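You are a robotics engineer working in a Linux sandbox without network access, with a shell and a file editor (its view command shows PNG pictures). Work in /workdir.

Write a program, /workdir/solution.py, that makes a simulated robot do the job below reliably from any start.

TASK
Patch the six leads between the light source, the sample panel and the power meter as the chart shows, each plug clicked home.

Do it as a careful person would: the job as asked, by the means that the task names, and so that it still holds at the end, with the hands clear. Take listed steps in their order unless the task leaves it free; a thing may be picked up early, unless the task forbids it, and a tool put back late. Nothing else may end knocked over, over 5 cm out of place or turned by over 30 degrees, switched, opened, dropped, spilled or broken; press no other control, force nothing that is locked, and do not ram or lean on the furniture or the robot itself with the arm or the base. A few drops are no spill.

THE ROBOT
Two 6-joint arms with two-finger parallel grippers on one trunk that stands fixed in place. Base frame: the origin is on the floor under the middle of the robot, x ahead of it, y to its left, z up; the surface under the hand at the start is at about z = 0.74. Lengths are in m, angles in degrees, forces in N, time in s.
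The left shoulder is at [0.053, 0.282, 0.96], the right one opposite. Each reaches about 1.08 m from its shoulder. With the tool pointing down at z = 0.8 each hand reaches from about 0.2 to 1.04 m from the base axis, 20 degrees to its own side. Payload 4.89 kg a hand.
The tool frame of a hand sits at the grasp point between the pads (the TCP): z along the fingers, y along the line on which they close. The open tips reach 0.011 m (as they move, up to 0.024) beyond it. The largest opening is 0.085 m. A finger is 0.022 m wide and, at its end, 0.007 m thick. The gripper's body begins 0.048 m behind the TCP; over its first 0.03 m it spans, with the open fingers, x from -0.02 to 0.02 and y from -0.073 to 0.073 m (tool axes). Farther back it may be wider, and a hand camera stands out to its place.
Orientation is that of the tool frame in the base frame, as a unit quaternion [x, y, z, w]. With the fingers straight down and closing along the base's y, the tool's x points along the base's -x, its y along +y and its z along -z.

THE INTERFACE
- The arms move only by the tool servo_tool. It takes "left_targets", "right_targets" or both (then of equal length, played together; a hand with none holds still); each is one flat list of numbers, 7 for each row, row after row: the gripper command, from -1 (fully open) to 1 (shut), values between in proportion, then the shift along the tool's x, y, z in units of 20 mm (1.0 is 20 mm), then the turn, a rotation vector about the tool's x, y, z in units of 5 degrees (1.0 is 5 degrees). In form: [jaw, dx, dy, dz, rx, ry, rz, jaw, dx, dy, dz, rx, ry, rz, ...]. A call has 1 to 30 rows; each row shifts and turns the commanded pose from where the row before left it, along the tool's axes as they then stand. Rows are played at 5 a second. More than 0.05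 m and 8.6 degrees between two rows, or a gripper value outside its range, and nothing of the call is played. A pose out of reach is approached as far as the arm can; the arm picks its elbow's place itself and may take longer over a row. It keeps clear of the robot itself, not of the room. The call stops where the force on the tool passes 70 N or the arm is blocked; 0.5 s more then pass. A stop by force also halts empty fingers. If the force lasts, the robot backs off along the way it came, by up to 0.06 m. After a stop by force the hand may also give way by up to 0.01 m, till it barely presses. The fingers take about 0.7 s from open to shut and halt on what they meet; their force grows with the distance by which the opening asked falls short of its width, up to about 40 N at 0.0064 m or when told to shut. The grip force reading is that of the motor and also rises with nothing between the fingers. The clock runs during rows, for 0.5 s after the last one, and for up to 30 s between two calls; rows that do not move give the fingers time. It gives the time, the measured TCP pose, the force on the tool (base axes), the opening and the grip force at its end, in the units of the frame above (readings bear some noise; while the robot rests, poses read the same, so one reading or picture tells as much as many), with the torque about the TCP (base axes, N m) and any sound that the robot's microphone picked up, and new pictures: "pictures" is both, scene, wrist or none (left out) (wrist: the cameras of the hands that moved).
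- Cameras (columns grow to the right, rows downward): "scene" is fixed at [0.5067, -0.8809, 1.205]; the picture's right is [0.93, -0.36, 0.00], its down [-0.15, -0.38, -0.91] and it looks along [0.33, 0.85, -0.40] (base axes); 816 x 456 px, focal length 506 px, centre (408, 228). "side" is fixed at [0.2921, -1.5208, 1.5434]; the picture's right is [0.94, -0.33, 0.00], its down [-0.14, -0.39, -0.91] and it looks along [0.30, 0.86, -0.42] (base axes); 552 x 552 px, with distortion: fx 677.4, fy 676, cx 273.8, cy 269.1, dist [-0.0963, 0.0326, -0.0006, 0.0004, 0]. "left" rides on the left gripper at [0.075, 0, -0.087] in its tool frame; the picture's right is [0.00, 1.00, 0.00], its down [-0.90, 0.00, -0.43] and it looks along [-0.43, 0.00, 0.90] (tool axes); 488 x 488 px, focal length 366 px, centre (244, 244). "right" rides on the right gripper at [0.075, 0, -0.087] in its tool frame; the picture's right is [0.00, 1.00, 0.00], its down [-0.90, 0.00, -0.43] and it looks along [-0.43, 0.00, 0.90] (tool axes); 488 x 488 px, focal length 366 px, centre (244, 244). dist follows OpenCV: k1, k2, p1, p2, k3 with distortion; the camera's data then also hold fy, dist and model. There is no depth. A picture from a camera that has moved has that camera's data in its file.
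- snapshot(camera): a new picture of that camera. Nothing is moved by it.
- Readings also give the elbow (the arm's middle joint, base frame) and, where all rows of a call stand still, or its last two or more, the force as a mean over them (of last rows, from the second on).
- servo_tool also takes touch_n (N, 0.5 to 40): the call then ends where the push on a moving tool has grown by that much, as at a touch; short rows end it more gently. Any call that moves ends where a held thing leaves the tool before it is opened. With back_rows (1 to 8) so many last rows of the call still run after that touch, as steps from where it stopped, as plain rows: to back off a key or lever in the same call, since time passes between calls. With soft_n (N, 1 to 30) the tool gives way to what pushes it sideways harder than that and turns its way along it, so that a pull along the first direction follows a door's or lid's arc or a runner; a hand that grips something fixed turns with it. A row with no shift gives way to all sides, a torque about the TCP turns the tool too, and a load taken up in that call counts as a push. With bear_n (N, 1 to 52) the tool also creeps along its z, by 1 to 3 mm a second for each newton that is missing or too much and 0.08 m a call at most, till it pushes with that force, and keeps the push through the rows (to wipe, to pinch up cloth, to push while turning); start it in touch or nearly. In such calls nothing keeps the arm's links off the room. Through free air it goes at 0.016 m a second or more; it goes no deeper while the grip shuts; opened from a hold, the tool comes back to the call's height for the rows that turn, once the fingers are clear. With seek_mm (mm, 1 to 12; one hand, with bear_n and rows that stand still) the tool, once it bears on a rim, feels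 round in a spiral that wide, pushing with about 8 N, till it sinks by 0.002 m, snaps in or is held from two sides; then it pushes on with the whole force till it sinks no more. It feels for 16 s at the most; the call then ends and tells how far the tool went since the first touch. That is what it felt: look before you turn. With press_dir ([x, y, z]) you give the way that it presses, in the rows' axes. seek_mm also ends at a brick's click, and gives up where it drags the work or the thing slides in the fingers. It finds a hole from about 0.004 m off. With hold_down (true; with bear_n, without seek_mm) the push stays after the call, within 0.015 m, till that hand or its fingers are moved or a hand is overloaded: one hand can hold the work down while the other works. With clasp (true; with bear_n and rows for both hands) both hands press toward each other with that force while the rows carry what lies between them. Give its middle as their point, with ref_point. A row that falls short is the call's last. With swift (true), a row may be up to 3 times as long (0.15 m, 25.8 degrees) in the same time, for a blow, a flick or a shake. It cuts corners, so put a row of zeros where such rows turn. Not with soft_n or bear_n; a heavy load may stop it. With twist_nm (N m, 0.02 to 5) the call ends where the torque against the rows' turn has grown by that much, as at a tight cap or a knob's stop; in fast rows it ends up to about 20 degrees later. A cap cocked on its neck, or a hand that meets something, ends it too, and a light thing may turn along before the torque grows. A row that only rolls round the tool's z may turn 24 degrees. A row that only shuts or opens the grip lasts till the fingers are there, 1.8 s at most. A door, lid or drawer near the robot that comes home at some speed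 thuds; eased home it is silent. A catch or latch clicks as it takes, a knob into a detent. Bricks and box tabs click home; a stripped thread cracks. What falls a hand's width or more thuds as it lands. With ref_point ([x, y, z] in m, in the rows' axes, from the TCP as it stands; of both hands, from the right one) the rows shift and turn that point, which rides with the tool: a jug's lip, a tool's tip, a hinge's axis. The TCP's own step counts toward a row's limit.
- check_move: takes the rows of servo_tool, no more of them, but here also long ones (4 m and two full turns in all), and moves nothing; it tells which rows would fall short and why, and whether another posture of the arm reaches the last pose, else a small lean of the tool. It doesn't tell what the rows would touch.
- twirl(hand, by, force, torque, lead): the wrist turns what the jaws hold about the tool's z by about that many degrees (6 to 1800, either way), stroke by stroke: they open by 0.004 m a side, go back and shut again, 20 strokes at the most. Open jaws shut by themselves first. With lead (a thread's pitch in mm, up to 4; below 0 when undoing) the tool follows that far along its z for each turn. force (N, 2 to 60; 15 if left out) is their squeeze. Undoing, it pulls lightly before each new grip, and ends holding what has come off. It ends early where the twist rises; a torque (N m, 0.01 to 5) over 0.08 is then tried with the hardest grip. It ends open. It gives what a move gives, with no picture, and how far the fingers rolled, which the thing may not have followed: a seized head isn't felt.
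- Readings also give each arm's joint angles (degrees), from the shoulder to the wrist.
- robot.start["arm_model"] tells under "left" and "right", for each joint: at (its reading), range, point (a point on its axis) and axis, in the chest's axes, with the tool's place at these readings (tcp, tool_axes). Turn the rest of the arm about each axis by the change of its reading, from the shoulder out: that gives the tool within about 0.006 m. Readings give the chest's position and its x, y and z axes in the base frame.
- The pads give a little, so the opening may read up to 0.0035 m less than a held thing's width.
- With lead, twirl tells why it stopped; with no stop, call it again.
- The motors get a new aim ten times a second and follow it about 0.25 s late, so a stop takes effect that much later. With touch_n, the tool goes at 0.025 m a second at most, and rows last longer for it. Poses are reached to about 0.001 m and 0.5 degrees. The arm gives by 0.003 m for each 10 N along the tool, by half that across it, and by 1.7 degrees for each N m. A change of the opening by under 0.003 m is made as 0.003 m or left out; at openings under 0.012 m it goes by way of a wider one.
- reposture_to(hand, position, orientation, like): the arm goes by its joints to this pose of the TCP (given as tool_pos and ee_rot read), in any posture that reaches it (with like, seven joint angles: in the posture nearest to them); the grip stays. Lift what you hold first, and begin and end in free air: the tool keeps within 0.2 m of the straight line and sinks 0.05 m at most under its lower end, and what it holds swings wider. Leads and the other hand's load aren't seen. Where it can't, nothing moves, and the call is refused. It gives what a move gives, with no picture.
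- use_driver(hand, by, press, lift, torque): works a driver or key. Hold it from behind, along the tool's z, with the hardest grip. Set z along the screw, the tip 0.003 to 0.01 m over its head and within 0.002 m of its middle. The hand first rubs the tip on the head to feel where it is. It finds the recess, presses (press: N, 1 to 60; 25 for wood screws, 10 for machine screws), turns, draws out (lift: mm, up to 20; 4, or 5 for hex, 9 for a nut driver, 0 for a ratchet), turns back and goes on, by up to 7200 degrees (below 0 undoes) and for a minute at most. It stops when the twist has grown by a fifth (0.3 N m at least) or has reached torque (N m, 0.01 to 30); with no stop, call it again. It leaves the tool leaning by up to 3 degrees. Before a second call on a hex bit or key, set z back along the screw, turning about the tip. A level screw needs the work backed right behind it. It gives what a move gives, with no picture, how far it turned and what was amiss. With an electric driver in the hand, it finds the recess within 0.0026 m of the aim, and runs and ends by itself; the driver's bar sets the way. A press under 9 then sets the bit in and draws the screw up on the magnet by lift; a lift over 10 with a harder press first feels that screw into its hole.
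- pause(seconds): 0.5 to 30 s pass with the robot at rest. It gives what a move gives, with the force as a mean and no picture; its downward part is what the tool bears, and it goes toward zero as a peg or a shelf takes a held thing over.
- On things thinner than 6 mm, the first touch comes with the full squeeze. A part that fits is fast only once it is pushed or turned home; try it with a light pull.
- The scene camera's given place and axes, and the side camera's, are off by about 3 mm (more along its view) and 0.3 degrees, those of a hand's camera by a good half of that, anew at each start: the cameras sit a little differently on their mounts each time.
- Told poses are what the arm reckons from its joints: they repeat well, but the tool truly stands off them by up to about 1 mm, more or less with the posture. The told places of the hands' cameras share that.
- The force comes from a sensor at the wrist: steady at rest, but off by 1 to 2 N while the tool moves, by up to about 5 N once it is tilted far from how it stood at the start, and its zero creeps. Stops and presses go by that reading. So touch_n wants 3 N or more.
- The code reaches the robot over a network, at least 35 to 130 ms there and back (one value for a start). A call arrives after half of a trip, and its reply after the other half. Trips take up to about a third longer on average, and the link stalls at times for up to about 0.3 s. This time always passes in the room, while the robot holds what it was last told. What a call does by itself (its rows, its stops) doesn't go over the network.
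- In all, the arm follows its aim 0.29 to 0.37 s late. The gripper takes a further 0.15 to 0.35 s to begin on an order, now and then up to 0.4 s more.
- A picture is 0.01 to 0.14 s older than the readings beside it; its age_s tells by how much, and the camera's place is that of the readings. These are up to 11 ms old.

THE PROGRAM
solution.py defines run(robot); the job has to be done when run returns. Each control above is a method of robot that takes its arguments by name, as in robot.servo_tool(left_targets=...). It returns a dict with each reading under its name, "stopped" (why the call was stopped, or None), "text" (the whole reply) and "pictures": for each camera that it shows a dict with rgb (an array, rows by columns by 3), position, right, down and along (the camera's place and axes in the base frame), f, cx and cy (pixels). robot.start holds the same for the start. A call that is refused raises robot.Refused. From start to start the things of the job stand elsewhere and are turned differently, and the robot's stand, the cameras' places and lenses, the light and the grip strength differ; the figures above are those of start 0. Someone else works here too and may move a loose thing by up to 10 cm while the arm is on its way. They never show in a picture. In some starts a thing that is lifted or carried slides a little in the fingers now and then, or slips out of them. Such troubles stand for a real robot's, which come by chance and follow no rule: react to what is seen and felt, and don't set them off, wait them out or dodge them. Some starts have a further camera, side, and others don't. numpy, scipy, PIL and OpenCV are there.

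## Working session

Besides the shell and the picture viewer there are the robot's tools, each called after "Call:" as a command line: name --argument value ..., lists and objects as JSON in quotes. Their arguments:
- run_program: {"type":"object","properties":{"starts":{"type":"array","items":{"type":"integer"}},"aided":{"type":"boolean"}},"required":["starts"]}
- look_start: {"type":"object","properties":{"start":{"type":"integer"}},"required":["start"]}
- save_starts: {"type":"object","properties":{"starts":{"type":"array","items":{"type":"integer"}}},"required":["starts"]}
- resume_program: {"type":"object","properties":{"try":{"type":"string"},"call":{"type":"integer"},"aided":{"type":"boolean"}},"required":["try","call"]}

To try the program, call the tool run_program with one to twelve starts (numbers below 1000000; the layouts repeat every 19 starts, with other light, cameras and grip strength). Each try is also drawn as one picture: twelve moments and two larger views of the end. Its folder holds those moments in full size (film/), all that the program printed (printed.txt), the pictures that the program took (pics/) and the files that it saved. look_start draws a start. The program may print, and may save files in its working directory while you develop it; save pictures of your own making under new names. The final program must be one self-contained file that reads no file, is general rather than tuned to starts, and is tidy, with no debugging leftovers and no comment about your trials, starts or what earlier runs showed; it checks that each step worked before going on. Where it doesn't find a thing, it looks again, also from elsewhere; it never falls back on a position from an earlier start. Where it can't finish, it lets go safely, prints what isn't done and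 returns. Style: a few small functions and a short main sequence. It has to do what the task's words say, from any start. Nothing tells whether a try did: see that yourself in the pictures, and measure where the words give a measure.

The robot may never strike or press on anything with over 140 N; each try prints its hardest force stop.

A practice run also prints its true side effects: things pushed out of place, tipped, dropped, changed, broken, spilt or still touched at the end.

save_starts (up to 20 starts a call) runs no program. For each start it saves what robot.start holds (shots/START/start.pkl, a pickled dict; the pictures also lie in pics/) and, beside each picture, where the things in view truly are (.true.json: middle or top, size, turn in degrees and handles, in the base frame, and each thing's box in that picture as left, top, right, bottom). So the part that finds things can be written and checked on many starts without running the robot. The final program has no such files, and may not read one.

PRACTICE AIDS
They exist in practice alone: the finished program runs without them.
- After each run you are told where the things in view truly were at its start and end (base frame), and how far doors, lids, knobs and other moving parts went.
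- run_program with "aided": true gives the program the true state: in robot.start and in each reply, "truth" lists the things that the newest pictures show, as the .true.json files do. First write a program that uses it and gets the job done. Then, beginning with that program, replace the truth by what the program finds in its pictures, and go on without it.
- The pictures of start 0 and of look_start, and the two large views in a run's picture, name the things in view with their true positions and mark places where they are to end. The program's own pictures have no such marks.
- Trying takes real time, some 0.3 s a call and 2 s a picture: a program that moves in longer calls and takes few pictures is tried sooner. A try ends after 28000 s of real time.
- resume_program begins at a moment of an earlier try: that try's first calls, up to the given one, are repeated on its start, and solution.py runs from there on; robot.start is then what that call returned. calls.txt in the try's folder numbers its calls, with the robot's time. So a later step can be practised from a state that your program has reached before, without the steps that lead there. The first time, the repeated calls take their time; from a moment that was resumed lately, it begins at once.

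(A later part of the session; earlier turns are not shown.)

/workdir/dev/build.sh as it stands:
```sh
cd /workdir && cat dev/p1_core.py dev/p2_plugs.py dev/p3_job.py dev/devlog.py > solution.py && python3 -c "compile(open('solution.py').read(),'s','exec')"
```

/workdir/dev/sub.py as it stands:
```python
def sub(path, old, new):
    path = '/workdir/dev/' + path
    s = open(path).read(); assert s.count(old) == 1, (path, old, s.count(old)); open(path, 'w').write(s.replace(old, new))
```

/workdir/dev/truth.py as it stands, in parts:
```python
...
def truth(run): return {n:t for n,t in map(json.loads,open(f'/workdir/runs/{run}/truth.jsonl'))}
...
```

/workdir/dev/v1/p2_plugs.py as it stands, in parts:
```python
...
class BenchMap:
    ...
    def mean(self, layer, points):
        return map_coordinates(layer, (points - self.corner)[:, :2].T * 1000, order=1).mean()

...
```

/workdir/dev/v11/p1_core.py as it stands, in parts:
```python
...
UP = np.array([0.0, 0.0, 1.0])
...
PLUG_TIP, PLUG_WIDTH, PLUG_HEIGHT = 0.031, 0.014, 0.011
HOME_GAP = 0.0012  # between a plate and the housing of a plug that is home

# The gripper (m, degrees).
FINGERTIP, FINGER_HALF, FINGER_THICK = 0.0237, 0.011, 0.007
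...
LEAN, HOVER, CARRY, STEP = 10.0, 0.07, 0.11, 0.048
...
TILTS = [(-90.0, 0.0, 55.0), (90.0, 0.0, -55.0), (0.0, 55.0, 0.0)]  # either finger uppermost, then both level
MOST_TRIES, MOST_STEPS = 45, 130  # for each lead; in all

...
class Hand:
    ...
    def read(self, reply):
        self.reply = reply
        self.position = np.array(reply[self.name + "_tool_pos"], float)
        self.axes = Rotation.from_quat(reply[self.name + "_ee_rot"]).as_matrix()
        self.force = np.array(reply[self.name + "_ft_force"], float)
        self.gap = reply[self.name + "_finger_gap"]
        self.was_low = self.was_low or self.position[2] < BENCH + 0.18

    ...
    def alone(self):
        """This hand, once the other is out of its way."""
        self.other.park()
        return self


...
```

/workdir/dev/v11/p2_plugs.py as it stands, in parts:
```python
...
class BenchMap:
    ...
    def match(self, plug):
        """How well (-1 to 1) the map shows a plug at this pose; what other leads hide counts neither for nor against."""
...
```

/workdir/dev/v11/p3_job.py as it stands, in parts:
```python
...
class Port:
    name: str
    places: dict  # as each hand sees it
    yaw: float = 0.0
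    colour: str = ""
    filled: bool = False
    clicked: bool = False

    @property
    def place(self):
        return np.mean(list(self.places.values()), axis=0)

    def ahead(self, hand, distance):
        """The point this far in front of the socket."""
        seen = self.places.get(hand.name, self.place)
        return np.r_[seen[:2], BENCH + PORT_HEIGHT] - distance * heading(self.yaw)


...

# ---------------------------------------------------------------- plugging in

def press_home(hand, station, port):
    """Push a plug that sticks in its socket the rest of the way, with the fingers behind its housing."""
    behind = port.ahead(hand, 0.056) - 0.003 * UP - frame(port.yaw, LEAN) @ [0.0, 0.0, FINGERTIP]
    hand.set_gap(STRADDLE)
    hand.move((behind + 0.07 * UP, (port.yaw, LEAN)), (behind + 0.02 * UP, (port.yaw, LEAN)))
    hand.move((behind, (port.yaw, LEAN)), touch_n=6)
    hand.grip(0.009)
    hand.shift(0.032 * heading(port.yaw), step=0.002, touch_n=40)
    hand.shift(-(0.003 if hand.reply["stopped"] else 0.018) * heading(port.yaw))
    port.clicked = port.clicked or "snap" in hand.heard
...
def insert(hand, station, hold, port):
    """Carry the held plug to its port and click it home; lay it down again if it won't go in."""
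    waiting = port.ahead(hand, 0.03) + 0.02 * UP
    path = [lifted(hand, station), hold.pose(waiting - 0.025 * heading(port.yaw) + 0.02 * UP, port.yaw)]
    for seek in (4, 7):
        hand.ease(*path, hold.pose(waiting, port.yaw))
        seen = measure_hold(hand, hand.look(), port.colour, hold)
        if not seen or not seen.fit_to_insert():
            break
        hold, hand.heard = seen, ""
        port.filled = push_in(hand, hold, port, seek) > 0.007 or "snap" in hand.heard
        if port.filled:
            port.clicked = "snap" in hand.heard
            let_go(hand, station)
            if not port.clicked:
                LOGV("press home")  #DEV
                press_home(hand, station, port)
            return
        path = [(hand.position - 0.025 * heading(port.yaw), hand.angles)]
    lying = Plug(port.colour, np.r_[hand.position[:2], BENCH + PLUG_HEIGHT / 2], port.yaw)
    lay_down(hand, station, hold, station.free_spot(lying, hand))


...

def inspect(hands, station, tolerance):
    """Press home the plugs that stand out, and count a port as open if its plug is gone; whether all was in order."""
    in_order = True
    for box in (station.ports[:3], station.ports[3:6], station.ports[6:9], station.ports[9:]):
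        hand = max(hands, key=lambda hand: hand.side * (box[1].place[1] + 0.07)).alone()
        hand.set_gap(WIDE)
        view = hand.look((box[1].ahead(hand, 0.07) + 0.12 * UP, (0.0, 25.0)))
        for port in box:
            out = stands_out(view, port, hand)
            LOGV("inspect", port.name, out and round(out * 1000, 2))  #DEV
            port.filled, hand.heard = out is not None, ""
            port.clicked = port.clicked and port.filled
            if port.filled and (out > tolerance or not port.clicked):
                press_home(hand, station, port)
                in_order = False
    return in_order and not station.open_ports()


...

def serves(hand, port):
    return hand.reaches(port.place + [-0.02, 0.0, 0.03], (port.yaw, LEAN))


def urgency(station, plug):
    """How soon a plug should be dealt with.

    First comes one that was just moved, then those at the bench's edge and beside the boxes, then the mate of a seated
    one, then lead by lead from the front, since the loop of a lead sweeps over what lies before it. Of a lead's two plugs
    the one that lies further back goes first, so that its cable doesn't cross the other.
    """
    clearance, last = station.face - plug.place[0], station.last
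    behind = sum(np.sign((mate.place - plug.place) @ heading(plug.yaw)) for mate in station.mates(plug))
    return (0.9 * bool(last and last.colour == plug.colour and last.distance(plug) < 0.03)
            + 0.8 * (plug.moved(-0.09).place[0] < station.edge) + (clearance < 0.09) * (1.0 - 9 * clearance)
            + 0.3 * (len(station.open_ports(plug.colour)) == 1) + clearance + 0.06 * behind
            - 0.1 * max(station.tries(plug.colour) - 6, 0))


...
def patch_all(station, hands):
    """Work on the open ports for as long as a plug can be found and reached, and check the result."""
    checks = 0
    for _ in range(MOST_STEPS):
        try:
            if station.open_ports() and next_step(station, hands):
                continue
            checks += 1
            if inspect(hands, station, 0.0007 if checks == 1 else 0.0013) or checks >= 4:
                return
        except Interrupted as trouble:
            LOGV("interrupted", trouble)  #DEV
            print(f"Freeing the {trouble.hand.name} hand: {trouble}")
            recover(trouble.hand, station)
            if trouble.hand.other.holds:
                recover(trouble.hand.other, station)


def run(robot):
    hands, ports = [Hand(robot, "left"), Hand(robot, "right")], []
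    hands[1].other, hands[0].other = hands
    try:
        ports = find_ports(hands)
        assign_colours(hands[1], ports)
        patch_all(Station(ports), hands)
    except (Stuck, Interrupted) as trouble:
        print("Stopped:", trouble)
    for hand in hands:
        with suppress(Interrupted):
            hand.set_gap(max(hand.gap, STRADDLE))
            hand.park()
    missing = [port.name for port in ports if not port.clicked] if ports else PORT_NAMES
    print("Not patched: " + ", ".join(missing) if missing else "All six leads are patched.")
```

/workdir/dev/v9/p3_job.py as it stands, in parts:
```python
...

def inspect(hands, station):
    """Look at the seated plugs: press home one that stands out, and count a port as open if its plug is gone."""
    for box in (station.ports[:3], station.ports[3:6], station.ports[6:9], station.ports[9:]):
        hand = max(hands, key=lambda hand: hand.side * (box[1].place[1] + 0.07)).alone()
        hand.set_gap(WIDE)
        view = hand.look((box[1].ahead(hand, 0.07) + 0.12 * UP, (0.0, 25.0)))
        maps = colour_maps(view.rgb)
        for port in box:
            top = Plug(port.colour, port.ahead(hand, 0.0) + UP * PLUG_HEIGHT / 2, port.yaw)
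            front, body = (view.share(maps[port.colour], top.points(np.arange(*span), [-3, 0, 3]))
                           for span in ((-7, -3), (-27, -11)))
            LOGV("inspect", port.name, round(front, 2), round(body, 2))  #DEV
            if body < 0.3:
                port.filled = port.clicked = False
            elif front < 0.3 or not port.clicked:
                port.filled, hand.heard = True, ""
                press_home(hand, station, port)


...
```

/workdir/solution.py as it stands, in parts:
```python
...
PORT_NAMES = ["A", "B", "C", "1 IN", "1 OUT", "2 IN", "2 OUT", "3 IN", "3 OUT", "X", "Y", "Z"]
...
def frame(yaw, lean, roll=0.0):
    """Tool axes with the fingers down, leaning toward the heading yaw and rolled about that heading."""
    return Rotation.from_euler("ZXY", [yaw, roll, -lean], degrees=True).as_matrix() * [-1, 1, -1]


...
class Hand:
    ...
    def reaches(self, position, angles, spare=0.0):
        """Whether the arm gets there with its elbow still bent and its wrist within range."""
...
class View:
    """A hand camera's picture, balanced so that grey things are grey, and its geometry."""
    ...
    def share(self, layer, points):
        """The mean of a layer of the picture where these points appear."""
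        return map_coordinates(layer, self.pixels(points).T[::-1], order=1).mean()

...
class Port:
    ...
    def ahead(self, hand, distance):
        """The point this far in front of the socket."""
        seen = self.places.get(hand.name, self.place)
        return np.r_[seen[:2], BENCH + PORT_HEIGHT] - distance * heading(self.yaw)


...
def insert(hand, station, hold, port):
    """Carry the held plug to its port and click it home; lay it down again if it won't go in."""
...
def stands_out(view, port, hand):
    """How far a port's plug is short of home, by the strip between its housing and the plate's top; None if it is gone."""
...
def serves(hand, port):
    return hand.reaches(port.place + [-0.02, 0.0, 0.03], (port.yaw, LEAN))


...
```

View /workdir/dev/a.png

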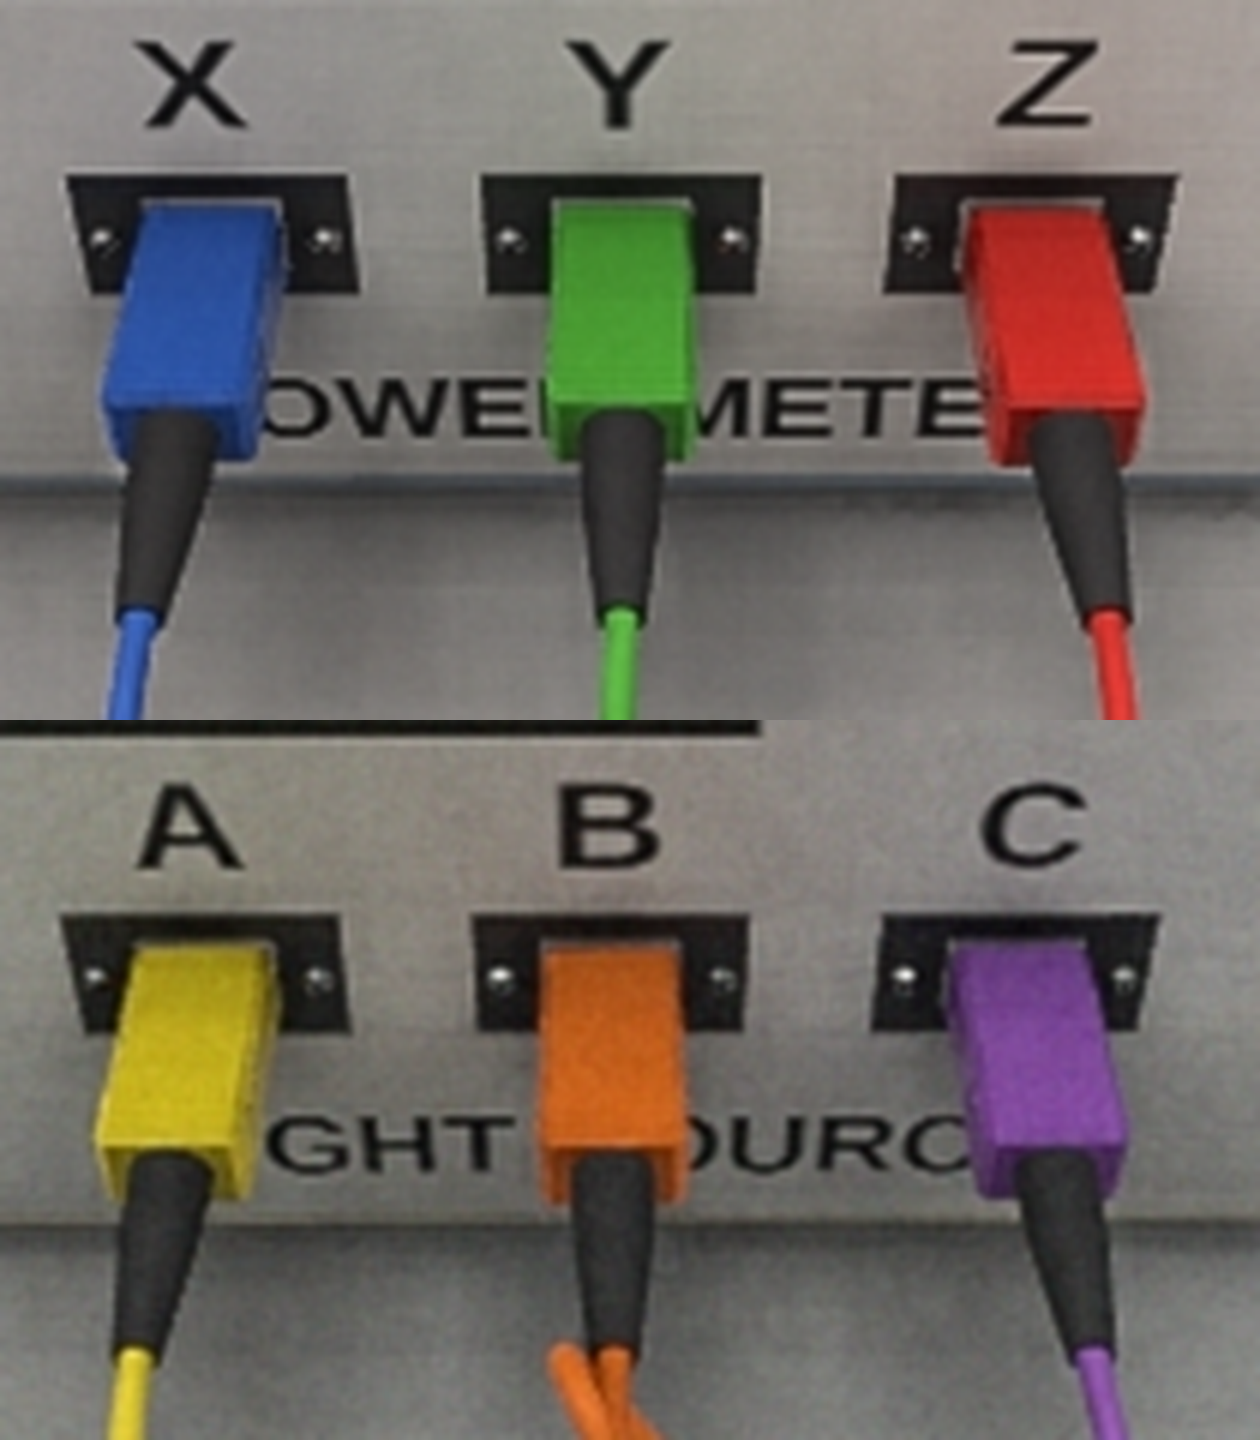

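```bash
cd /workdir; tail -1 runs/035_start152/truth.jsonl | head -c 700; echo; cat dev/dbg_pull.py | head -60; grep -h "^pushed" runs/033_*/log.txt | awk '{print $(NF-1), $NF}' | sort -k2 -n | awk '{printf "%s:%s ", $1, $2} END {print ""}' | head -c 2500
```

```text
[41, [{"name": "yellow test lead", "centre": [0.738, 0.079, 0.755], "corners": [[0.755, -0.025, 0.752], [0.857, -0.078, 0.786], [0.857, 0.206, 0.785], [0.637, 0.133, 0.741]], "top_z": 0.786}, {"name": "yellow test plug", "centre": [0.886, -0.078, 0.786], "size": [0.014, 0.011, 0.062], "yaw": -90.0, "tilt": 90, "foot_top_z": [0.78, 0.791]}, {"name": "yellow test plug", "centre": [0.886, 0.206, 0.786], "size": [0.014, 0.011, 0.062], "yaw": -90.0, "tilt": 91, "foot_top_z": [0.78, 0.791]}, {"name": "orange test lead", "centre": [0.762, 0.008, 0.757], "corners": [[0.735, -0.105, 0.746], [0.857, 0.161, 0.786], [0.842, 0.161, 0.784], [0.683, -0.063, 0.742]], "top_z": 0.786}, {"name": "orange test p


def run(robot):
    hands = left, right = [Hand(robot, "left"), Hand(robot, "right")]
    hands[1].other, hands[0].other = hands
    ports = find_ports(hands)
    assign_colours(right, ports)
    station = Station(ports)
    station.survey(left.alone())
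    plug = min((p for p in station.plugs if p.colour == "yellow"), key=lambda p: -p.place[1])
    plug, bench = close_look(left, station, plug, by_housing(plug))
    take(left, by_housing(plug), 0.0035)
    hold, port, hand = Hold.at(plug, left.position, left.angles), ports[0], left
    waiting = port.ahead(hand, 0.03) + 0.02 * UP
    hand.ease(lifted(hand, station), hold.pose(waiting - 0.025 * heading(port.yaw) + 0.02 * UP, port.yaw), hold.pose(waiting, port.yaw))
    hold = measure_hold(hand, hand.look(), port.colour, hold)
    push_in(hand, hold, port, 4)

    def show(tag):
        r = hand.reply
        t = [x for x in r.get("truth", []) if "yellow test plug" in str(x.get("name"))]
        px = [np.round(x["centre"], 4).tolist() for x in t if x["centre"][2] > 0.77]
        print(tag, round(hand.position[0] * 1000, 1), round(hand.force[0], 1), px, r.get("heard"), str(r["stopped"])[:20])

    def step(d):
        hand.play([[*(d * heading(0.0) @ hand.axes / 0.02), 0, 0, 0]] + [[0.0] * 6], picture=True)
        show(f"{d*1000:+.1f}")
    for _ in range(11):
        step(-0.001)
    for _ in range(13):
        step(0.001)
    let_go(hand, station)
snap:9.3 snap:10.1 snap:10.1 snap:10.4 snap:10.6 snap:10.7 snap:10.7 snap:10.7 snap:10.8 snap:10.9 snap:10.9 snap:10.9 snap:10.9 snap:10.9 snap:10.9 snap:11.0 snap:11.0 snap:11.0 snap:11.1 snap:11.1 snap:11.2 snap:11.2 snap:11.2 snap:11.2 snap:11.3 snap:11.3 snap:11.3 snap:11.4 snap:11.4 snap:11.4 snap:11.4 snap:11.4 snap:11.4 snap:11.5 snap:11.5 snap:11.5 snap:11.5 snap:11.5 snap:11.5 snap:11.5 snap:11.5 snap:11.6 snap:11.6 snap:11.6 snap:11.6 snap:11.6 snap:11.6 snap:11.6 snap:11.6 snap:11.7 snap:11.7 snap:11.7 snap:11.7 snap:11.7 snap:11.7 snap:11.7 snap:11.8 snap:11.8 snap:11.8 snap:11.8 snap:11.8 snap:11.8 snap:11.9 snap:11.9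 snap:11.9 snap:11.9 snap:11.9 snap:11.9 snap:11.9 snap:11.9 snap:11.9 snap:11.9 IN:12.0 snap:12.0 snap:12.0 snap:12.0 snap:12.0 snap:12.0 snap:12.1 snap:12.1 snap:12.1 snap:12.1 snap:12.1 snap:12.1 snap:12.1 snap:12.1 snap:12.2 snap:12.2 snap:12.2 snap:12.2 snap:12.2 snap:12.2 snap:12.2 snap:12.3 snap:12.3 snap:12.3 snap:12.3 snap:12.3 snap:12.3 snap:12.3 snap:12.4 snap:12.4 snap:12.4 snap:12.4 snap:12.4 snap:12.4 snap:12.4 snap:12.4 snap:12.4 snap:12.5 snap:12.5 snap:12.5 snap:12.5 snap:12.5 snap:12.6 snap:12.6 snap:12.6 snap:12.6 snap:12.6 snap:12.6 snap:12.7 snap:12.8 snap:12.8 snap:12.8 snap:12.8 snap:12.8 snap:12.9 snap:12.9 snap:13.0 snap:13.0 snap:13.1 snap:13.1 snap:13.2 snap:13.2 snap:13.2 snap:13.3 snap:13.3 snap:13.4 snap:13.4 snap:13.5 snap:13.5 snap:13.6 snap:13.6 snap:16.6 
```

```bash
cd /workdir; grep -l -- "^-1.0 " runs/*/printed.txt | while read f; do echo $f; cat $f | cut -c1-140; done
```

```text
runs/027_start136/printed.txt
-1.0 830.6 -4.1 [[0.836, 0.155, 0.786]] None None
-1.0 830.5 -0.8 [[0.836, 0.155, 0.786]] None None
-1.0 830.5 2.3 [[0.836, 0.155, 0.786]] None None
-1.0 830.4 5.5 [[0.836, 0.155, 0.785]] None None
-1.0 830.3 9.4 [[0.835, 0.155, 0.785]] None None
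-1.0 828.7 8.3 [[0.834, 0.155, 0.785]] None None
-1.0 828.6 9.8 [[0.834, 0.155, 0.785]] None None
-1.0 827.4 8.7 [[0.832, 0.155, 0.785]] None None
-1.0 824.7 4.6 [[0.83, 0.155, 0.785]] None None
-1.0 823.9 3.5 [[0.829, 0.155, 0.785]] None None
-1.0 821.4 1.9 [[0.826, 0.155, 0.785]] pop None
+1.0 821.4 -2.0 [[0.826, 0.155, 0.786]] None None
+1.0 822.2 -3.7 [[0.827, 0.155, 0.786]] None None
+1.0 822.7 -4.7 [[0.827, 0.155, 0.786]] None None
+1.0 823.6 -4.2 [[0.828, 0.155, 0.786]] None None
+1.0 824.2 -5.1 [[0.829, 0.155, 0.786]] None None
+1.0 824.9 -7.1 [[0.83, 0.155, 0.786]] None None
+1.0 825.3 -8.3 [[0.83, 0.155, 0.786]] None None
+1.0 825.8 -10.0 [[0.831, 0.155, 0.786]] None None
+1.0 826.3 -11.1 [[0.831, 0.155, 0.786]] None None
+1.0 828.3 -9.8 [[0.833, 0.155, 0.786]] None None
+1.0 829.1 -10.6 [[0.834, 0.155, 0.786]] None None
+1.0 830.2 -9.6 [[0.835, 0.155, 0.786]] snap None
+1.0 831.0 -10.7 [[0.836, 0.155, 0.786]] None None
```

```bash
cd /workdir; cat > dev/t30.py <<'E'
import sys,glob,json,os,re,types
import numpy as np
from PIL import Image
sys.path.insert(0,'/workdir')
import solution as S
COL='yellow orange purple orange green yellow red purple blue blue green red'.split()
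def load(p):
    d=json.load(open(p[:-4]+'.json')); d['rgb']=np.array(Image.open(p).convert('RGB'))
    return S.View(d,np.array(d['position']))
def plates(view,face,y0):
    """shift the eye so that the plates' top edges and sides fit"""
    g=view.rgb.mean(2)
    best=None
    for dy in np.arange(-0.005,0.0051,0.00025):
      for dz in np.arange(-0.005,0.0051,0.00025):
        ins=np.array([(face,y0+k*0.044+dy+s*0.0135,0.786+dz+h) for k in(-1,0,1) for s in(-1,1) for h in(-0.006,0.006)]+[(face,y0+k*0.044+dy+s,0.786+dz+0.008) for k in(-1,0,1) for s in(-.01,0,.01)])
        out=np.array([(face,y0+k*0.044+dy+s*0.0165,0.786+dz+h) for k in(-1,0,1) for s in(-1,1) for h in(-0.006,0.006)]+[(face,y0+k*0.044+dy+s,0.786+dz+0.010) for k in(-1,0,1) for s in(-.01,0,.01)])
        v=view.share(g,out)-view.share(g,ins)
        if best is None or v>best[0]: best=(v,dy,dz)
    view.eye=view.eye-[0,best[1],best[2]]
def cases():
  for r in sorted(glob.glob('/workdir/runs/03[367]_*')):
    pics=sorted(glob.glob(r+'/pics/*_left.png')+glob.glob(r+'/pics/*_right.png'))[-4:]
    views=[load(p) for p in pics]
    face=0.855 if views[0].eye[0]<0.70 else 0.905
    ya=round((views[0].eye[1]-0.1615)/0.05)*0.05+0.1615
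    ys=[ya,ya-0.1955,ya-0.3275,ya-0.524]
    if max(abs(v.eye[1]-y) for v,y in zip(views,ys))>0.01: print(r,'skip'); continue
    for v,y in zip(views,ys): plates(v,face,y)
    yield os.path.basename(r),[(v,S.Port(S.PORT_NAMES[3*b+k],{'h':np.array([face,y+(1-k)*0.044,0.786])},0.0,COL[3*b+k])) for b,(v,y) in enumerate(zip(views,ys)) for k in range(3)]
if __name__=='__main__':
    import pickle
    C=list(cases()); pickle.dump(C,open('/tmp/cases.pkl','wb'))
    h=types.SimpleNamespace(name='h'); A=[]
    for name,items in C:
        o=[S.stands_out(v,p,h) for v,p in items]; o=[np.nan if x is None else x*1000 for x in o]; A.append(o)
        print(name,' '.join(f'{x:5.2f}' for x in o))
    A=np.array(A); print('median      ',' '.join(f'{x:5.2f}' for x in np.nanmedian(A,0))); print('std         ',' '.join(f'{x:5.2f}' for x in np.nanstd(A,0)))
E
python3 dev/t30.py
```

```text
/workdir/runs/033_start152 skip
033_start155 -0.30 -0.14  0.16 -0.08  0.12 -0.09  0.11  0.22  0.10  0.28  0.23  0.06
033_start156 -0.54 -0.20 -0.43 -0.51  0.09 -0.56  0.04  0.40  0.01  0.07  0.33  0.06
033_start157  0.19 -0.07 -0.28 -0.20  0.30 -0.22  0.17  0.41  0.40  0.08  0.08  0.19
033_start160 -0.57 -0.30 -0.14 -0.43 -0.41  0.32  0.32 -0.04 -0.24 -0.59 -0.54  0.47
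033_start163 -0.36 -0.23 -0.09  0.30  0.30  0.29  0.09  0.41  0.33  0.22  0.46  0.55
033_start171 -0.39 -0.19 -0.27 -0.38 -0.28 -0.35  0.09  0.33 -0.25  0.34  0.12 -0.10
033_start174 -0.28 -0.24  0.02  0.01  0.38  0.60  0.31  0.12  0.41  0.26  0.27  0.63
033_start175 -0.36 -0.22  0.26  0.10  0.43  0.54  0.05 -0.09  0.06 -0.13  0.28 -0.00
033_start179 -0.24 -0.30 -0.25 -0.28  0.04 -0.31 -0.17  0.46  0.25  0.18 -0.03  0.02
033_start182  0.15  0.16  0.59 -0.29  0.32 -0.21  0.32 -0.14 -0.15 -0.19  0.35 -0.24
033_start193 -0.10 -0.17  0.19 -0.15  0.19  0.68 -0.02  0.18 -0.10  0.24  0.07  0.25
036_start304  0.21  0.20  0.79  0.19  0.17  0.36 -0.36 -0.41 -0.55  0.23 -0.27 -0.43
036_start305  0.38  0.38  0.33  0.15  0.06  0.50 -0.27  0.47  0.00  0.29  0.30 -0.10
036_start306 -0.11  0.05  0.28 -0.16  0.00  0.02 -0.16  0.06 -0.32  0.38  0.32 -0.26
036_start307 -0.31 -0.07 -0.07  0.07  0.53  0.38  0.07  0.57  0.01  0.38  0.38  0.15
036_start308 -0.27  0.31  0.42  0.25  0.05 -0.18 -0.26 -0.07  0.11 -0.28 -0.15 -0.37
036_start309 -0.09 -0.11  0.37 -0.11  0.22 -0.61 -0.19  0.10 -0.12  0.43  0.44  0.16
036_start310 -0.71 -0.56 -0.23 -0.61 -0.55 -0.72 -0.58 -0.30  0.00 -0.16 -0.18  0.46
036_start311 -0.38 -0.08 -0.09 -0.24  0.06  0.04 -0.23  0.31  0.16  0.28  0.21 -0.14
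036_start312  0.15  0.01  0.16 -0.09 -0.06  0.03 -0.18 -0.09  0.03 -0.07 -0.09 -0.14
036_start313 -0.04 -0.20 -0.15 -0.23  0.17  0.09 -0.19  0.21  0.35  0.10  0.14 -0.04
036_start314 -0.10 -0.17  0.25  0.12  0.14  0.09  0.27  0.18 -0.01  0.08 -0.02 -0.04
036_start315 -0.27 -0.36  0.14  0.02  0.09 -0.03 -0.09  0.42  0.36  0.17  0.72  0.07
037_start316 -0.83  0.21  0.30  0.39 -0.30  0.03  0.03  0.55  0.07 -0.02  0.17 -0.09
037_start317 -0.36 -0.43  0.32 -0.37 -0.37 -0.45 -0.17  0.37  0.24  0.03 -0.23 -0.19
037_start318 -0.08 -0.17  0.22 -0.03  0.04  0.10  0.03  0.75  0.39  0.22  0.32  0.13
037_start319 -0.35 -0.28  0.09  0.16 -0.21 -0.34 -0.29 -0.26 -0.13 -0.29 -0.16 -0.33
037_start320  0.48 -0.18  0.18 -0.20  0.15 -0.46 -0.38  0.03 -0.05  0.20  0.24  0.30
037_start321  0.23 -0.07 -0.05 -0.33  0.25  0.05 -0.28 -0.25 -0.45  0.07  0.22  0.03
037_start322  0.29  0.58  0.40  0.14 -0.08 -0.07 -0.59 -0.32 -0.33 -0.01 -0.28 -0.31
037_start326  0.09  0.31  0.58  0.03  0.42  0.48  0.01  0.01  0.06  0.30  0.44  0.78
037_start327 -0.40 -0.56 -0.31 -0.28 -0.12 -0.01 -0.33 -0.07 -0.06  0.31  0.48  0.55
037_start328  0.05  0.11  0.32  0.17 -0.16 -0.35 -0.07  0.09  0.02  0.15 -0.12 -0.15
037_start331  0.04 -0.24  0.10 -0.27  0.09  0.26 -0.49  0.21 -0.10 -0.43  0.01  0.21
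037_start334 -0.14 -0.13 -0.08  0.04 -0.13 -0.27  0.27  0.16  0.25  0.18  0.28 -0.14
median       -0.14 -0.17  0.16 -0.09  0.09  0.02 -0.09  0.16  0.01  0.17  0.21  0.02
std           0.30  0.25  0.28  0.24  0.25  0.36  0.25  0.28  0.24  0.24  0.27  0.29
```

```bash
cd /workdir; cat > dev/t31.py <<'E'
import glob,re,json,collections
import numpy as np
COL=dict(zip(["A","B","C","1 IN","1 OUT","2 IN","2 OUT","3 IN","3 OUT","X","Y","Z"],'yellow orange purple orange green yellow red purple blue blue green red'.split()))
rows=[]
for r in sorted(glob.glob('runs/033_*')):
    L=open(r+'/log.txt').read().split('\n')
    T=[json.loads(l) for l in open(r+'/truth.jsonl')]
    ports={m[1]:[float(x) for x in m[2].split(',')] for l in L if (m:=re.match(r"\s*(A|B|C|X|Y|Z|\d IN|\d OUT) -?[\d.]+ \{.*?array\(\[(.*?)\]",l))}
    out=[]
    for i,l in enumerate(L):
        m=re.match(r'pushed (A|B|C|X|Y|Z|\d IN|\d OUT) snap\S* ([\d.]+)',l)
        if not m or COL[m[1]]=='blue': continue
        c=re.match(r'\s*#(\d+) t=\S+ (\w).*f=\[\s*(-?[\d.]+)',L[i-1]); n=int(c[1]); f=-float(c[3])
        nxt=re.match(r'\s*#(\d+) t=\S+ (\w).*f=\[\s*(-?[\d.]+)',L[i+1])
        seq=[]
        for k,t in T:
            if k>n:
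                for x in t:
                    if x['name']==COL[m[1]]+' test plug' and abs(x['centre'][1]-ports[m[1]][1])<0.01 and x['centre'][2]>0.78: 
                        v=int(round(x['centre'][0]*1000))%50
                        if not seq or seq[-1]!=v: seq.append(v)
        out.append(f"{m[1].replace(' ','')}{c[2]}:{f:.0f}/{-float(nxt[3]):.0f}N:{'>'.join(map(str,seq))}")
        rows.append((f,seq[0] if seq else 0,c[2],-float(nxt[3])))
    print(r[5:],' '.join(out))
for lo,hi in((0,14),(14,17),(17,20),(20,25),(25,60)):
    print(lo,hi,collections.Counter((h,s) for f,s,h,_ in rows if lo<=f<hi))
E
python3 dev/t31.py
```

```text
033_start152 Cl:24/4N:36 1INr:23/4N:36 Bl:24/8N:36 3INr:17/5N:35 Al:24/7N:36 2INr:29/8N:36 2OUTr:21/5N:35 Zr:22/5N:35 1OUTr:29/10N:36
033_start155 Al:22/6N:36 2INr:21/7N:36>35 Bl:18/6N:36>35 Cr:18/4N:36 3INr:19/4N:35 2OUTr:18/4N:35 Zr:22/6N:35 1INr:18/9N:36 Yr:20/5N:35 1OUTr:22/5N:36
033_start156 Bl:24/7N:36 Yr:16/1N:35 1OUTr:16/3N:36>35 Cl:26/6N:36 1INr:19/4N:36>35 3INr:17/5N:36 Al:26/5N:36 2INr:20/5N:36 2OUTr:12/1N:35 Zr:22/6N:35
033_start157 Bl:21/7N:36 1INl:16/7N:36 Cl:23/6N:36 3INr:20/5N:36>35 Al:23/7N:36 2INl:22/6N:36 2OUTl:16/1N:35 Zr:20/4N:35 1OUTr:17/6N:36 Yr:19/4N:35
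033_start160 Al:19/5N:36 2INr:24/4N:36>35 Bl:16/5N:36 Cl:19/2N:35 3INr:17/1N:35 1INr:29/9N:36 2OUTr:19/5N:36>35 1OUTr:27/8N:36 Yr:26/8N:35 Zr:24/-2N:35
033_start163 Cr:18/7N:36 1INr:20/6N:36>35 Bl:24/7N:36>35 Al:26/6N:36 2INr:19/7N:36 3INr:19/2N:35 Zr:17/4N:36 2OUTr:15/4N:36 1OUTr:20/6N:35 Yr:20/4N:36
033_start171 Cl:20/4N:36 1INr:23/6N:36 Bl:27/8N:36 3INr:21/7N:35 Al:22/7N:36 2INr:24/4N:35 2OUTr:24/3N:35 Zr:25/4N:35 Yr:23/4N:35 1OUTr:27/8N:36
033_start174 Al:25/7N:36 2INr:21/6N:35>34>35 Bl:25/7N:36 Cr:20/2N:36 1INr:20/8N:36 3INr:18/7N:36 Yr:21/5N:36 1OUTr:18/4N:35 2OUTr:19/8N:35 Zr:23/8N:36
033_start175 Bl:19/5N:36 Yr:22/4N:35 Cl:23/8N:36 1INr:20/4N:36 3INr:24/6N:35 1OUTr:20/7N:36 2INr:23/5N:36>35 Al:20/5N:36 2OUTr:18/3N:36 Zr:22/4N:35
033_start179 Al:22/8N:36 2INr:19/6N:36 Bl:22/4N:36 Zr:20/6N:35 1INr:15/1N:36 1OUTr:21/6N:36 Yr:22/8N:35 3INr:20/6N:36>35 2OUTr:21/4N:36 Cl:27/9N:36
033_start182 Cr:25/8N:36 1INr:27/7N:35 Bl:16/5N:35 Al:25/6N:36 2INr:23/6N:36>35 3INr:20/4N:35 Zr:24/5N:35 2OUTr:23/5N:35 1OUTr:27/6N:35 Yr:25/6N:35
033_start193 Al:20/7N:36 2INr:25/8N:36>34>35 Bl:16/6N:36 Cr:26/7N:36 1INr:21/6N:36 3INr:18/7N:35 Yr:24/8N:35 1OUTr:20/7N:36 Zr:24/8N:35 2OUTr:24/7N:35
0 14 Counter({('r', 35): 1})
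14 17 Counter({('r', 36): 5, ('l', 36): 3, ('r', 35): 2, ('l', 35): 2})
17 20 Counter({('r', 36): 14, ('r', 35): 11, ('l', 36): 4, ('l', 35): 1})
20 25 Counter({('r', 35): 23, ('l', 36): 19, ('r', 36): 19})
25 60 Counter({('r', 36): 7, ('l', 36): 5, ('r', 35): 3})
```

```bash
cd /workdir; grep -h -B3 -A3 "touch_n': 40" runs/03[0-5]_*/log.txt | grep -A5 -B1 "'touch_n': 6" | cut -c1-150 | head -90
```

```text
  #148 t=1138.8 l n=4 p=[0.7956 0.1095 0.8267] a=[ 0.3 10.  -0.3] f=[-0.6 -0.3  0.9] g=19.4    
  #149 t=1140.4 l n=1 p=[0.7949 0.11   0.8063] a=[-0.2 10.1  0.2] f=[-0.1 -0.4  1.2] g=19.4 {'touch_n': 6}   
  #150 t=1141.8 l n=1 p=[0.7948 0.11   0.8063] a=[-0.2 10.1  0.2] f=[ 0.  -0.1  1.3] g=8.4    
  #151 t=1146.0 l n=17 p=[0.8123 0.1104 0.806 ] a=[0.  7.7 0.6] f=[-6.2  1.1  3.7] g=8.4 {'touch_n': 40}  stopped in row 17 (left hand): TOUCH 
  #152 t=1147.0 l n=1 p=[0.8104 0.1104 0.805 ] a=[-0.1  8.1  0.6] f=[1.  0.5 1.6] g=8.4    
  #153 t=1148.4 l n=1 p=[0.8103 0.1104 0.8049] a=[-0.1  8.1  0.6] f=[-0.4 -0.3  0.9] g=20.5    
  #154 t=1151.2 l n=2 p=[0.8097 0.1099 0.8548] a=[-0.1  8.1  0.6] f=[-0.6 -0.1  0.6] g=20.5 {'touch_n': 9.0}   
--
  #340 t=1065.7 r n=4 p=[ 0.7945 -0.1277  0.8263] a=[-0.3 10.2  0. ] f=[-0.4  0.1  0.4] g=19.2    
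  #341 t=1067.3 r n=1 p=[ 0.7946 -0.1275  0.8068] a=[-0.2  9.8  0.1] f=[ 0.1 -0.2  0. ] g=19.2 {'touch_n': 6}   
  #342 t=1068.8 r n=1 p=[ 0.7945 -0.1275  0.8068] a=[0.2 9.8 0.1] f=[-0.4  0.1  0.3] g=8.0    
  #343 t=1073.1 r n=17 p=[ 0.8125 -0.1277  0.8063] a=[-0.   7.2  0. ] f=[-5.9 -1.2  3.3] g=8.4 {'touch_n': 40}  stopped in row 17 (right hand): TOUCH 
  #344 t=1074.1 r n=1 p=[ 0.8112 -0.1276  0.8055] a=[ 0.1  7.7 -0.1] f=[ 1.8 -1.9  1.2] g=8.4    
  #345 t=1075.5 r n=1 p=[ 0.8108 -0.1273  0.8054] a=[ 0.1  7.7 -0.1] f=[-0.1 -0.1 -0.1] g=21.6    
  #346 t=1078.3 r n=2 p=[ 0.8106 -0.1272  0.8551] a=[ 0.1  7.7 -0.1] f=[ 0.  -0.2 -0.8] g=21.6 {'touch_n': 9.0}   
--
  #316 t=949.4 r n=4 p=[ 0.7953 -0.1278  0.8264] a=[-0.  10.1 -0.2] f=[ 0.  -0.5  1.1] g=18.8    
  #317 t=950.9 r n=1 p=[ 0.7948 -0.1277  0.8065] a=[-0.6 10.2  0.3] f=[ 0.4 -0.1  1.4] g=18.8 {'touch_n': 6}   
  #318 t=952.2 r n=1 p=[ 0.7948 -0.1278  0.8061] a=[-0.6 10.2  0.3] f=[ 0.4 -0.7  1.2] g=8.0    
  #319 t=956.3 r n=17 p=[ 0.8123 -0.1284  0.8066] a=[-0.4  7.6  0.1] f=[-4.7 -0.6  4.4] g=8.4 {'touch_n': 40}  stopped in row 17 (right hand): TOUCH 
  #320 t=957.1 r n=1 p=[ 0.8107 -0.1285  0.8055] a=[-0.6  8.   0. ] f=[ 1.2 -1.3  1.3] g=8.4    
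  #321 t=958.4 r n=1 p=[ 0.8106 -0.1285  0.8054] a=[-0.6  8.   0. ] f=[ 0.4 -0.3  1. ] g=21.3    
  #322 t=961.3 r n=2 p=[ 0.8102 -0.1284  0.8558] a=[-0.6  8.   0. ] f=[ 0.3 -0.3  0.1] g=21.3 {'touch_n': 9.0}   
```

```bash
cd /workdir; cat > dev/t32.py <<'E'
import sys,types
import numpy as np
sys.path.insert(0,'/workdir')
import solution as S
def mk(name):
    h=object.__new__(S.Hand); h.name=name; h.side=1 if name=='left' else -1; return h
hands=[mk('left'),mk('right')]
for face in (0.855,0.905):
  for yb in (0.0615,0.1115,0.1615,0.2115,0.2615):
    row=[]
    for y in (yb,yb-0.1955,yb-0.3275,yb-0.524):
        hand=max(hands,key=lambda h:h.side*(y+0.07))
        for k in (1,0,-1):
            p=S.Port('p',{'h':np.array([face,y+k*0.044,0.786])})
            behind=p.ahead(hand,0.056)-0.003*S.UP-S.frame(0,S.LEAN)@[0,0,S.FINGERTIP]
            ok=[hand.reaches(behind+d,(0,S.LEAN)) for d in ([0,0,0.07],[0,0,0],[0.032,0,0])]
            row.append(hand.name[0]+''.join('+' if o else '-' for o in ok)+''.join(h.name[0].upper() if S.serves(h,p) else '.' for h in hands))
    print(face,yb,' '.join(row))
E
python3 dev/t32.py
```

```text
0.855 0.0615 l+++LR l+++LR l+++LR r+++LR r+++.R r+++.R r+++.R r+++.R r+++.R r+++.R r+++.R r+++.R
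0.855 0.1115 l+++L. l+++L. l+++LR r+++LR r+++LR r+++.R r+++.R r+++.R r+++.R r+++.R r+++.R r+++.R
0.855 0.1615 l+++L. l+++L. l+++L. l+++LR l+++LR l+++LR r+++.R r+++.R r+++.R r+++.R r+++.R r+++.R
0.855 0.2115 l+++L. l+++L. l+++L. l+++LR l+++LR l+++LR r+++LR r+++.R r+++.R r+++.R r+++.R r+++.R
0.855 0.2615 l+++L. l+++L. l+++L. l+++LR l+++LR l+++LR l+++LR l+++LR l+++LR r+++.R r+++.R r+++.R
0.905 0.0615 l+++L. l+++L. l+++LR r+++.R r+++.R r+++.R r+++.R r+++.R r+++.R r+++.R r+++.R r+++.R
0.905 0.1115 l+++L. l+++L. l+++L. r+++.R r+++.R r+++.R r+++.R r+++.R r+++.R r+++.R r+++.R r+++.R
0.905 0.1615 l+++L. l+++L. l+++L. l+++LR l+++.R l++-.R r+++.R r+++.R r+++.R r+++.R r+++.R r+++.R
0.905 0.2115 l+++L. l+++L. l+++L. l+++L. l+++LR l+++LR r+++.R r+++.R r+++.R r+++.R r+++.R r+++.R
0.905 0.2615 l+++L. l+++L. l+++L. l+++L. l+++L. l+++LR l+++LR l++-.R l---.R r+++.R r+++.R r+++.R
```

```bash
cd /workdir/dev; python3 - <<'E'
from sub import sub
sub('p1_core.py','''HOME_GAP = 0.0012  # between a plate and the housing of a plug that is home
''','''HOME_GAP = 0.0012  # between a plate and the housing of a plug that is home
DOUBT = (0.00025, 0.00045)  # a plug that seems further out is pressed home; what is added to that with each press
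''')
sub('p1_core.py','''MOST_TRIES, MOST_STEPS = 45, 130  # for each lead; in all''','''MOST_TRIES, MOST_STEPS, MOST_CHECKS = 45, 130, 5  # for each lead; in all; of the seated plugs''')
sub('p3_job.py','''    clicked: bool = False

''','''    clicked: bool = False
    presses: int = 0

''')
sub('p3_job.py','''# ---------------------------------------------------------------- plugging in

def press_home(hand, station, port):
    """Push a plug that sticks in its socket the rest of the way, with the fingers behind its housing."""
    behind = port.ahead(hand, 0.056) - 0.003 * UP - frame(port.yaw, LEAN) @ [0.0, 0.0, FINGERTIP]
''','''# ---------------------------------------------------------------- plugging in

def serves(hand, port):
    return hand.reaches(port.place + [-0.02, 0.0, 0.03], (port.yaw, LEAN))


def press_home(hand, station, port):
    """Push a plug that sticks in its socket the rest of the way, with the fingers behind its housing."""
    behind = port.ahead(hand, 0.056) - 0.003 * UP - frame(port.yaw, LEAN) @ [0.0, 0.0, FINGERTIP]
    hand.heard, port.presses = "", port.presses + 1
''')
sub('p3_job.py','''def serves(hand, port):
    return hand.reaches(port.place + [-0.02, 0.0, 0.03], (port.yaw, LEAN))


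def urgency''','''def urgency''')
sub('p3_job.py','''            port.clicked = "snap" in hand.heard
            let_go''','''            port.clicked, port.presses = "snap" in hand.heard, 0
            let_go''')
sub('p3_job.py','def inspect(hands, station, tolerance):','def inspect(hands, station):')
sub('p3_job.py','''            port.filled, hand.heard = out is not None, ""
''','''            port.filled = out is not None
''')
sub('p3_job.py','''            if port.filled and (out > tolerance or not port.clicked):
                press_home(hand, station, port)
''','''            if port.filled and (out > DOUBT[0] + port.presses * DOUBT[1] or not port.clicked):
                press_home((hand if serves(hand, port) else hand.other).alone(), station, port)
''')
sub('p3_job.py','''            if inspect(hands, station, 0.0007 if checks == 1 else 0.0013) or checks >= 4:''','''            if inspect(hands, station) or checks >= MOST_CHECKS:''')
E
cd ..; diff dev/v11/p3_job.py dev/p3_job.py; sh dev/build.sh; python3 dev/mkres.py 033_start152 none | sed 's/^    patch_all(Station(ports), hands)/    for p in ports: p.presses = -4\n    inspect(hands, Station(ports))\n    for p in ports: p.presses = 1\n    patch_all(Station(ports), hands)/' >> solution.py; tail -14 solution.py | cut -c1-150; tail -3 runs/036_start304/calls.txt
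```

```text
12a13
>     presses: int = 0
375a377,380
> def serves(hand, port):
>     return hand.reaches(port.place + [-0.02, 0.0, 0.03], (port.yaw, LEAN))
> 
> 
378a384
>     hand.heard, port.presses = "", port.presses + 1
425c431
<             port.clicked = "snap" in hand.heard
---
>             port.clicked, port.presses = "snap" in hand.heard, 0
448c454
< def inspect(hands, station, tolerance):
---
> def inspect(hands, station):
458c464
<             port.filled, hand.heard = out is not None, ""
---
>             port.filled = out is not None
460,461c466,467
<             if port.filled and (out > tolerance or not port.clicked):
<                 press_home(hand, station, port)
---
>             if port.filled and (out > DOUBT[0] + port.presses * DOUBT[1] or not port.clicked):
>                 press_home((hand if serves(hand, port) else hand.other).alone(), station, port)
468,471d473
< def serves(hand, port):
<     return hand.reaches(port.place + [-0.02, 0.0, 0.03], (port.yaw, LEAN))
< 
< 
601c603
<             if inspect(hands, station, 0.0007 if checks == 1 else 0.0013) or checks >= 4:
---
>             if inspect(hands, station) or checks >= MOST_CHECKS:
    for hand, camera in zip(hands, [[0.0776627, -0.0022576999999999996, -0.08835599999999999], [0.07596040000000001, 0.0009006, -0.0884167]]):
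        hand.camera = np.array(camera)
    ports = [Port("A", {'left': np.array([0.9058, 0.2058, 0.7857])}, -0.0), Port("B", {'left': np.array([0.9058, 0.1618, 0.7857])}, -0.0), Port("C", {
    for p, c in zip(ports, 'yellow orange purple orange green yellow red purple blue blue green red'.split()):
        p.colour = c
        p.filled = p.clicked = p.name.replace(" ", "") not in ['none']
    for p in ports: p.presses = -4
    inspect(hands, Station(ports))
    for p in ports: p.presses = 1
    patch_all(Station(ports), hands)
    for hand in hands:
        hand.park()
    print([p.name for p in ports if not p.clicked])

351 1112.0 s servo_tool
352 1113.3 s servo_tool
353 1128.4 s servo_tool
```

```bash
cd /workdir; head -2 runs/035_start152/calls.txt; tail -2 runs/035_start152/calls.txt
```

```text
1 2.5 s servo_tool
2 4.8 s servo_tool
477 1401.9 s servo_tool
478 1416.9 s servo_tool
```

Call:
resume_program --try "035_start152" --call 478 --aided true

```text
start 152: the program crashed; ended at 1604 s after 84 calls; force stops 0; side effects: wl blue a is still touched; picture: runs/038_start152/film.png
truly, at the start (base frame, m): yellow test lead middle [0.669, 0.237, 0.742]; yellow test plug middle [0.682, 0.036, 0.745], turned -172.0 degrees; yellow test plug middle [0.705, 0.105, 0.745], turned -172.0 degrees; orange test lead middle [0.804, -0.302, 0.743]; orange test plug middle [0.814, -0.108, 0.745], turned -8.0 degrees; orange test plug middle [0.837, -0.177, 0.745], turned -8.0 degrees; purple test lead middle [0.878, 0.256, 0.742]; purple test plug middle [0.831, 0.064, 0.745], turned 170.0 degrees; purple test plug middle [0.874, 0.123, 0.745], turned 170.0 degrees; green test lead middle [0.789, -0.448, 0.742]; green test plug middle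 [0.751, -0.252, 0.745], turned 7.0 degrees; green test plug middle [0.791, -0.313, 0.745], turned 7.0 degrees; red test lead middle [0.76, 0.072, 0.742]; red test plug middle [0.69, -0.115, 0.745], turned 164.0 degrees; red test plug middle [0.739, -0.061, 0.745], turned 164.0 degrees; blue test lead middle [0.672, -0.422, 0.742]
truly, at the end (base frame, m): yellow test lead middle [0.738, 0.078, 0.755]; yellow test plug middle [0.885, -0.078, 0.786], turned -90.0 degrees; yellow test plug middle [0.885, 0.205, 0.786], turned -89.0 degrees; orange test lead middle [0.764, 0.008, 0.754]; orange test plug middle [0.886, 0.161, 0.786], turned -90.0 degrees; orange test plug middle [0.885, 0.01, 0.786], turned -90.0 degrees; purple test lead middle [0.847, 0.06, 0.777]; purple test plug middle [0.885, -0.166, 0.785], turned -91.0 degrees; purple test plug middle [0.886, 0.117, 0.786], turned -90.0 degrees; green test lead middle [0.806, -0.203, 0.765]; green test plug middle [0.886, -0.034, 0.786], turned -90.0 degrees; green test plug middle [0.885, -0.362, 0.786], turned -90.0 degrees; red test lead middle [0.75, -0.226, 0.753]; red test plug middle [0.885, -0.406, 0.786], turned -90.0 degrees; red test plug middle [0.885, -0.122, 0.785], turned -90.0 degrees; blue test lead middle [0.804, -0.286, 0.775]
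Traceback (most recent call last):
  File "solution.py", line 1248, in run
    inspect(hands, Station(ports))
    ~~~~~~~^^^^^^^^^^^^^^^^^^^^^^^
  File "solution.py", line 1046, in inspect
    press_home((hand if serves(hand, port) else hand.other).alone(), station, port)
    ~~~~~~~~~~^^^^^^^^^^^^^^^^^^^^^^^^^^^^^^^^^^^^^^^^^^^^^^^^^^^^^^^^^^^^^^^^^^^^^
  File "solution.py", line 969, in press_home
    hand.shift(-(0.003 if hand.reply["stopped"] else 0.018) * heading(port.yaw))
    ~~~~~~~~~~^^^^^^^^^^^^^^^^^^^^^^^^^^^^^^^^^^^^^^^^^^^^^^^^^^^^^^^^^^^^^^^^^^
  File "solution.py", line 146, in shift
    self.move((self.position + by, self.angles), **options)
    ~~~~~~~~~^^^^^^^^^^^^^^^^^^^^^^^^^^^^^^^^^^^^^^^^^^^^^^
  File "solution.py", line 143, in move
    self.play(self.rows(path, step), **options)
    ~~~~~~~~~^^^^^^^^^^^^^^^^^^^^^^^^^^^^^^^^^^
  File "solution.py", line 126, in play
    raise Interrupted(self, self.reply["stopped"])
<run_path>.Interrupted: stopped in row 1 (right hand): the held thing left the tool; the commanded pose is now the measured one
```

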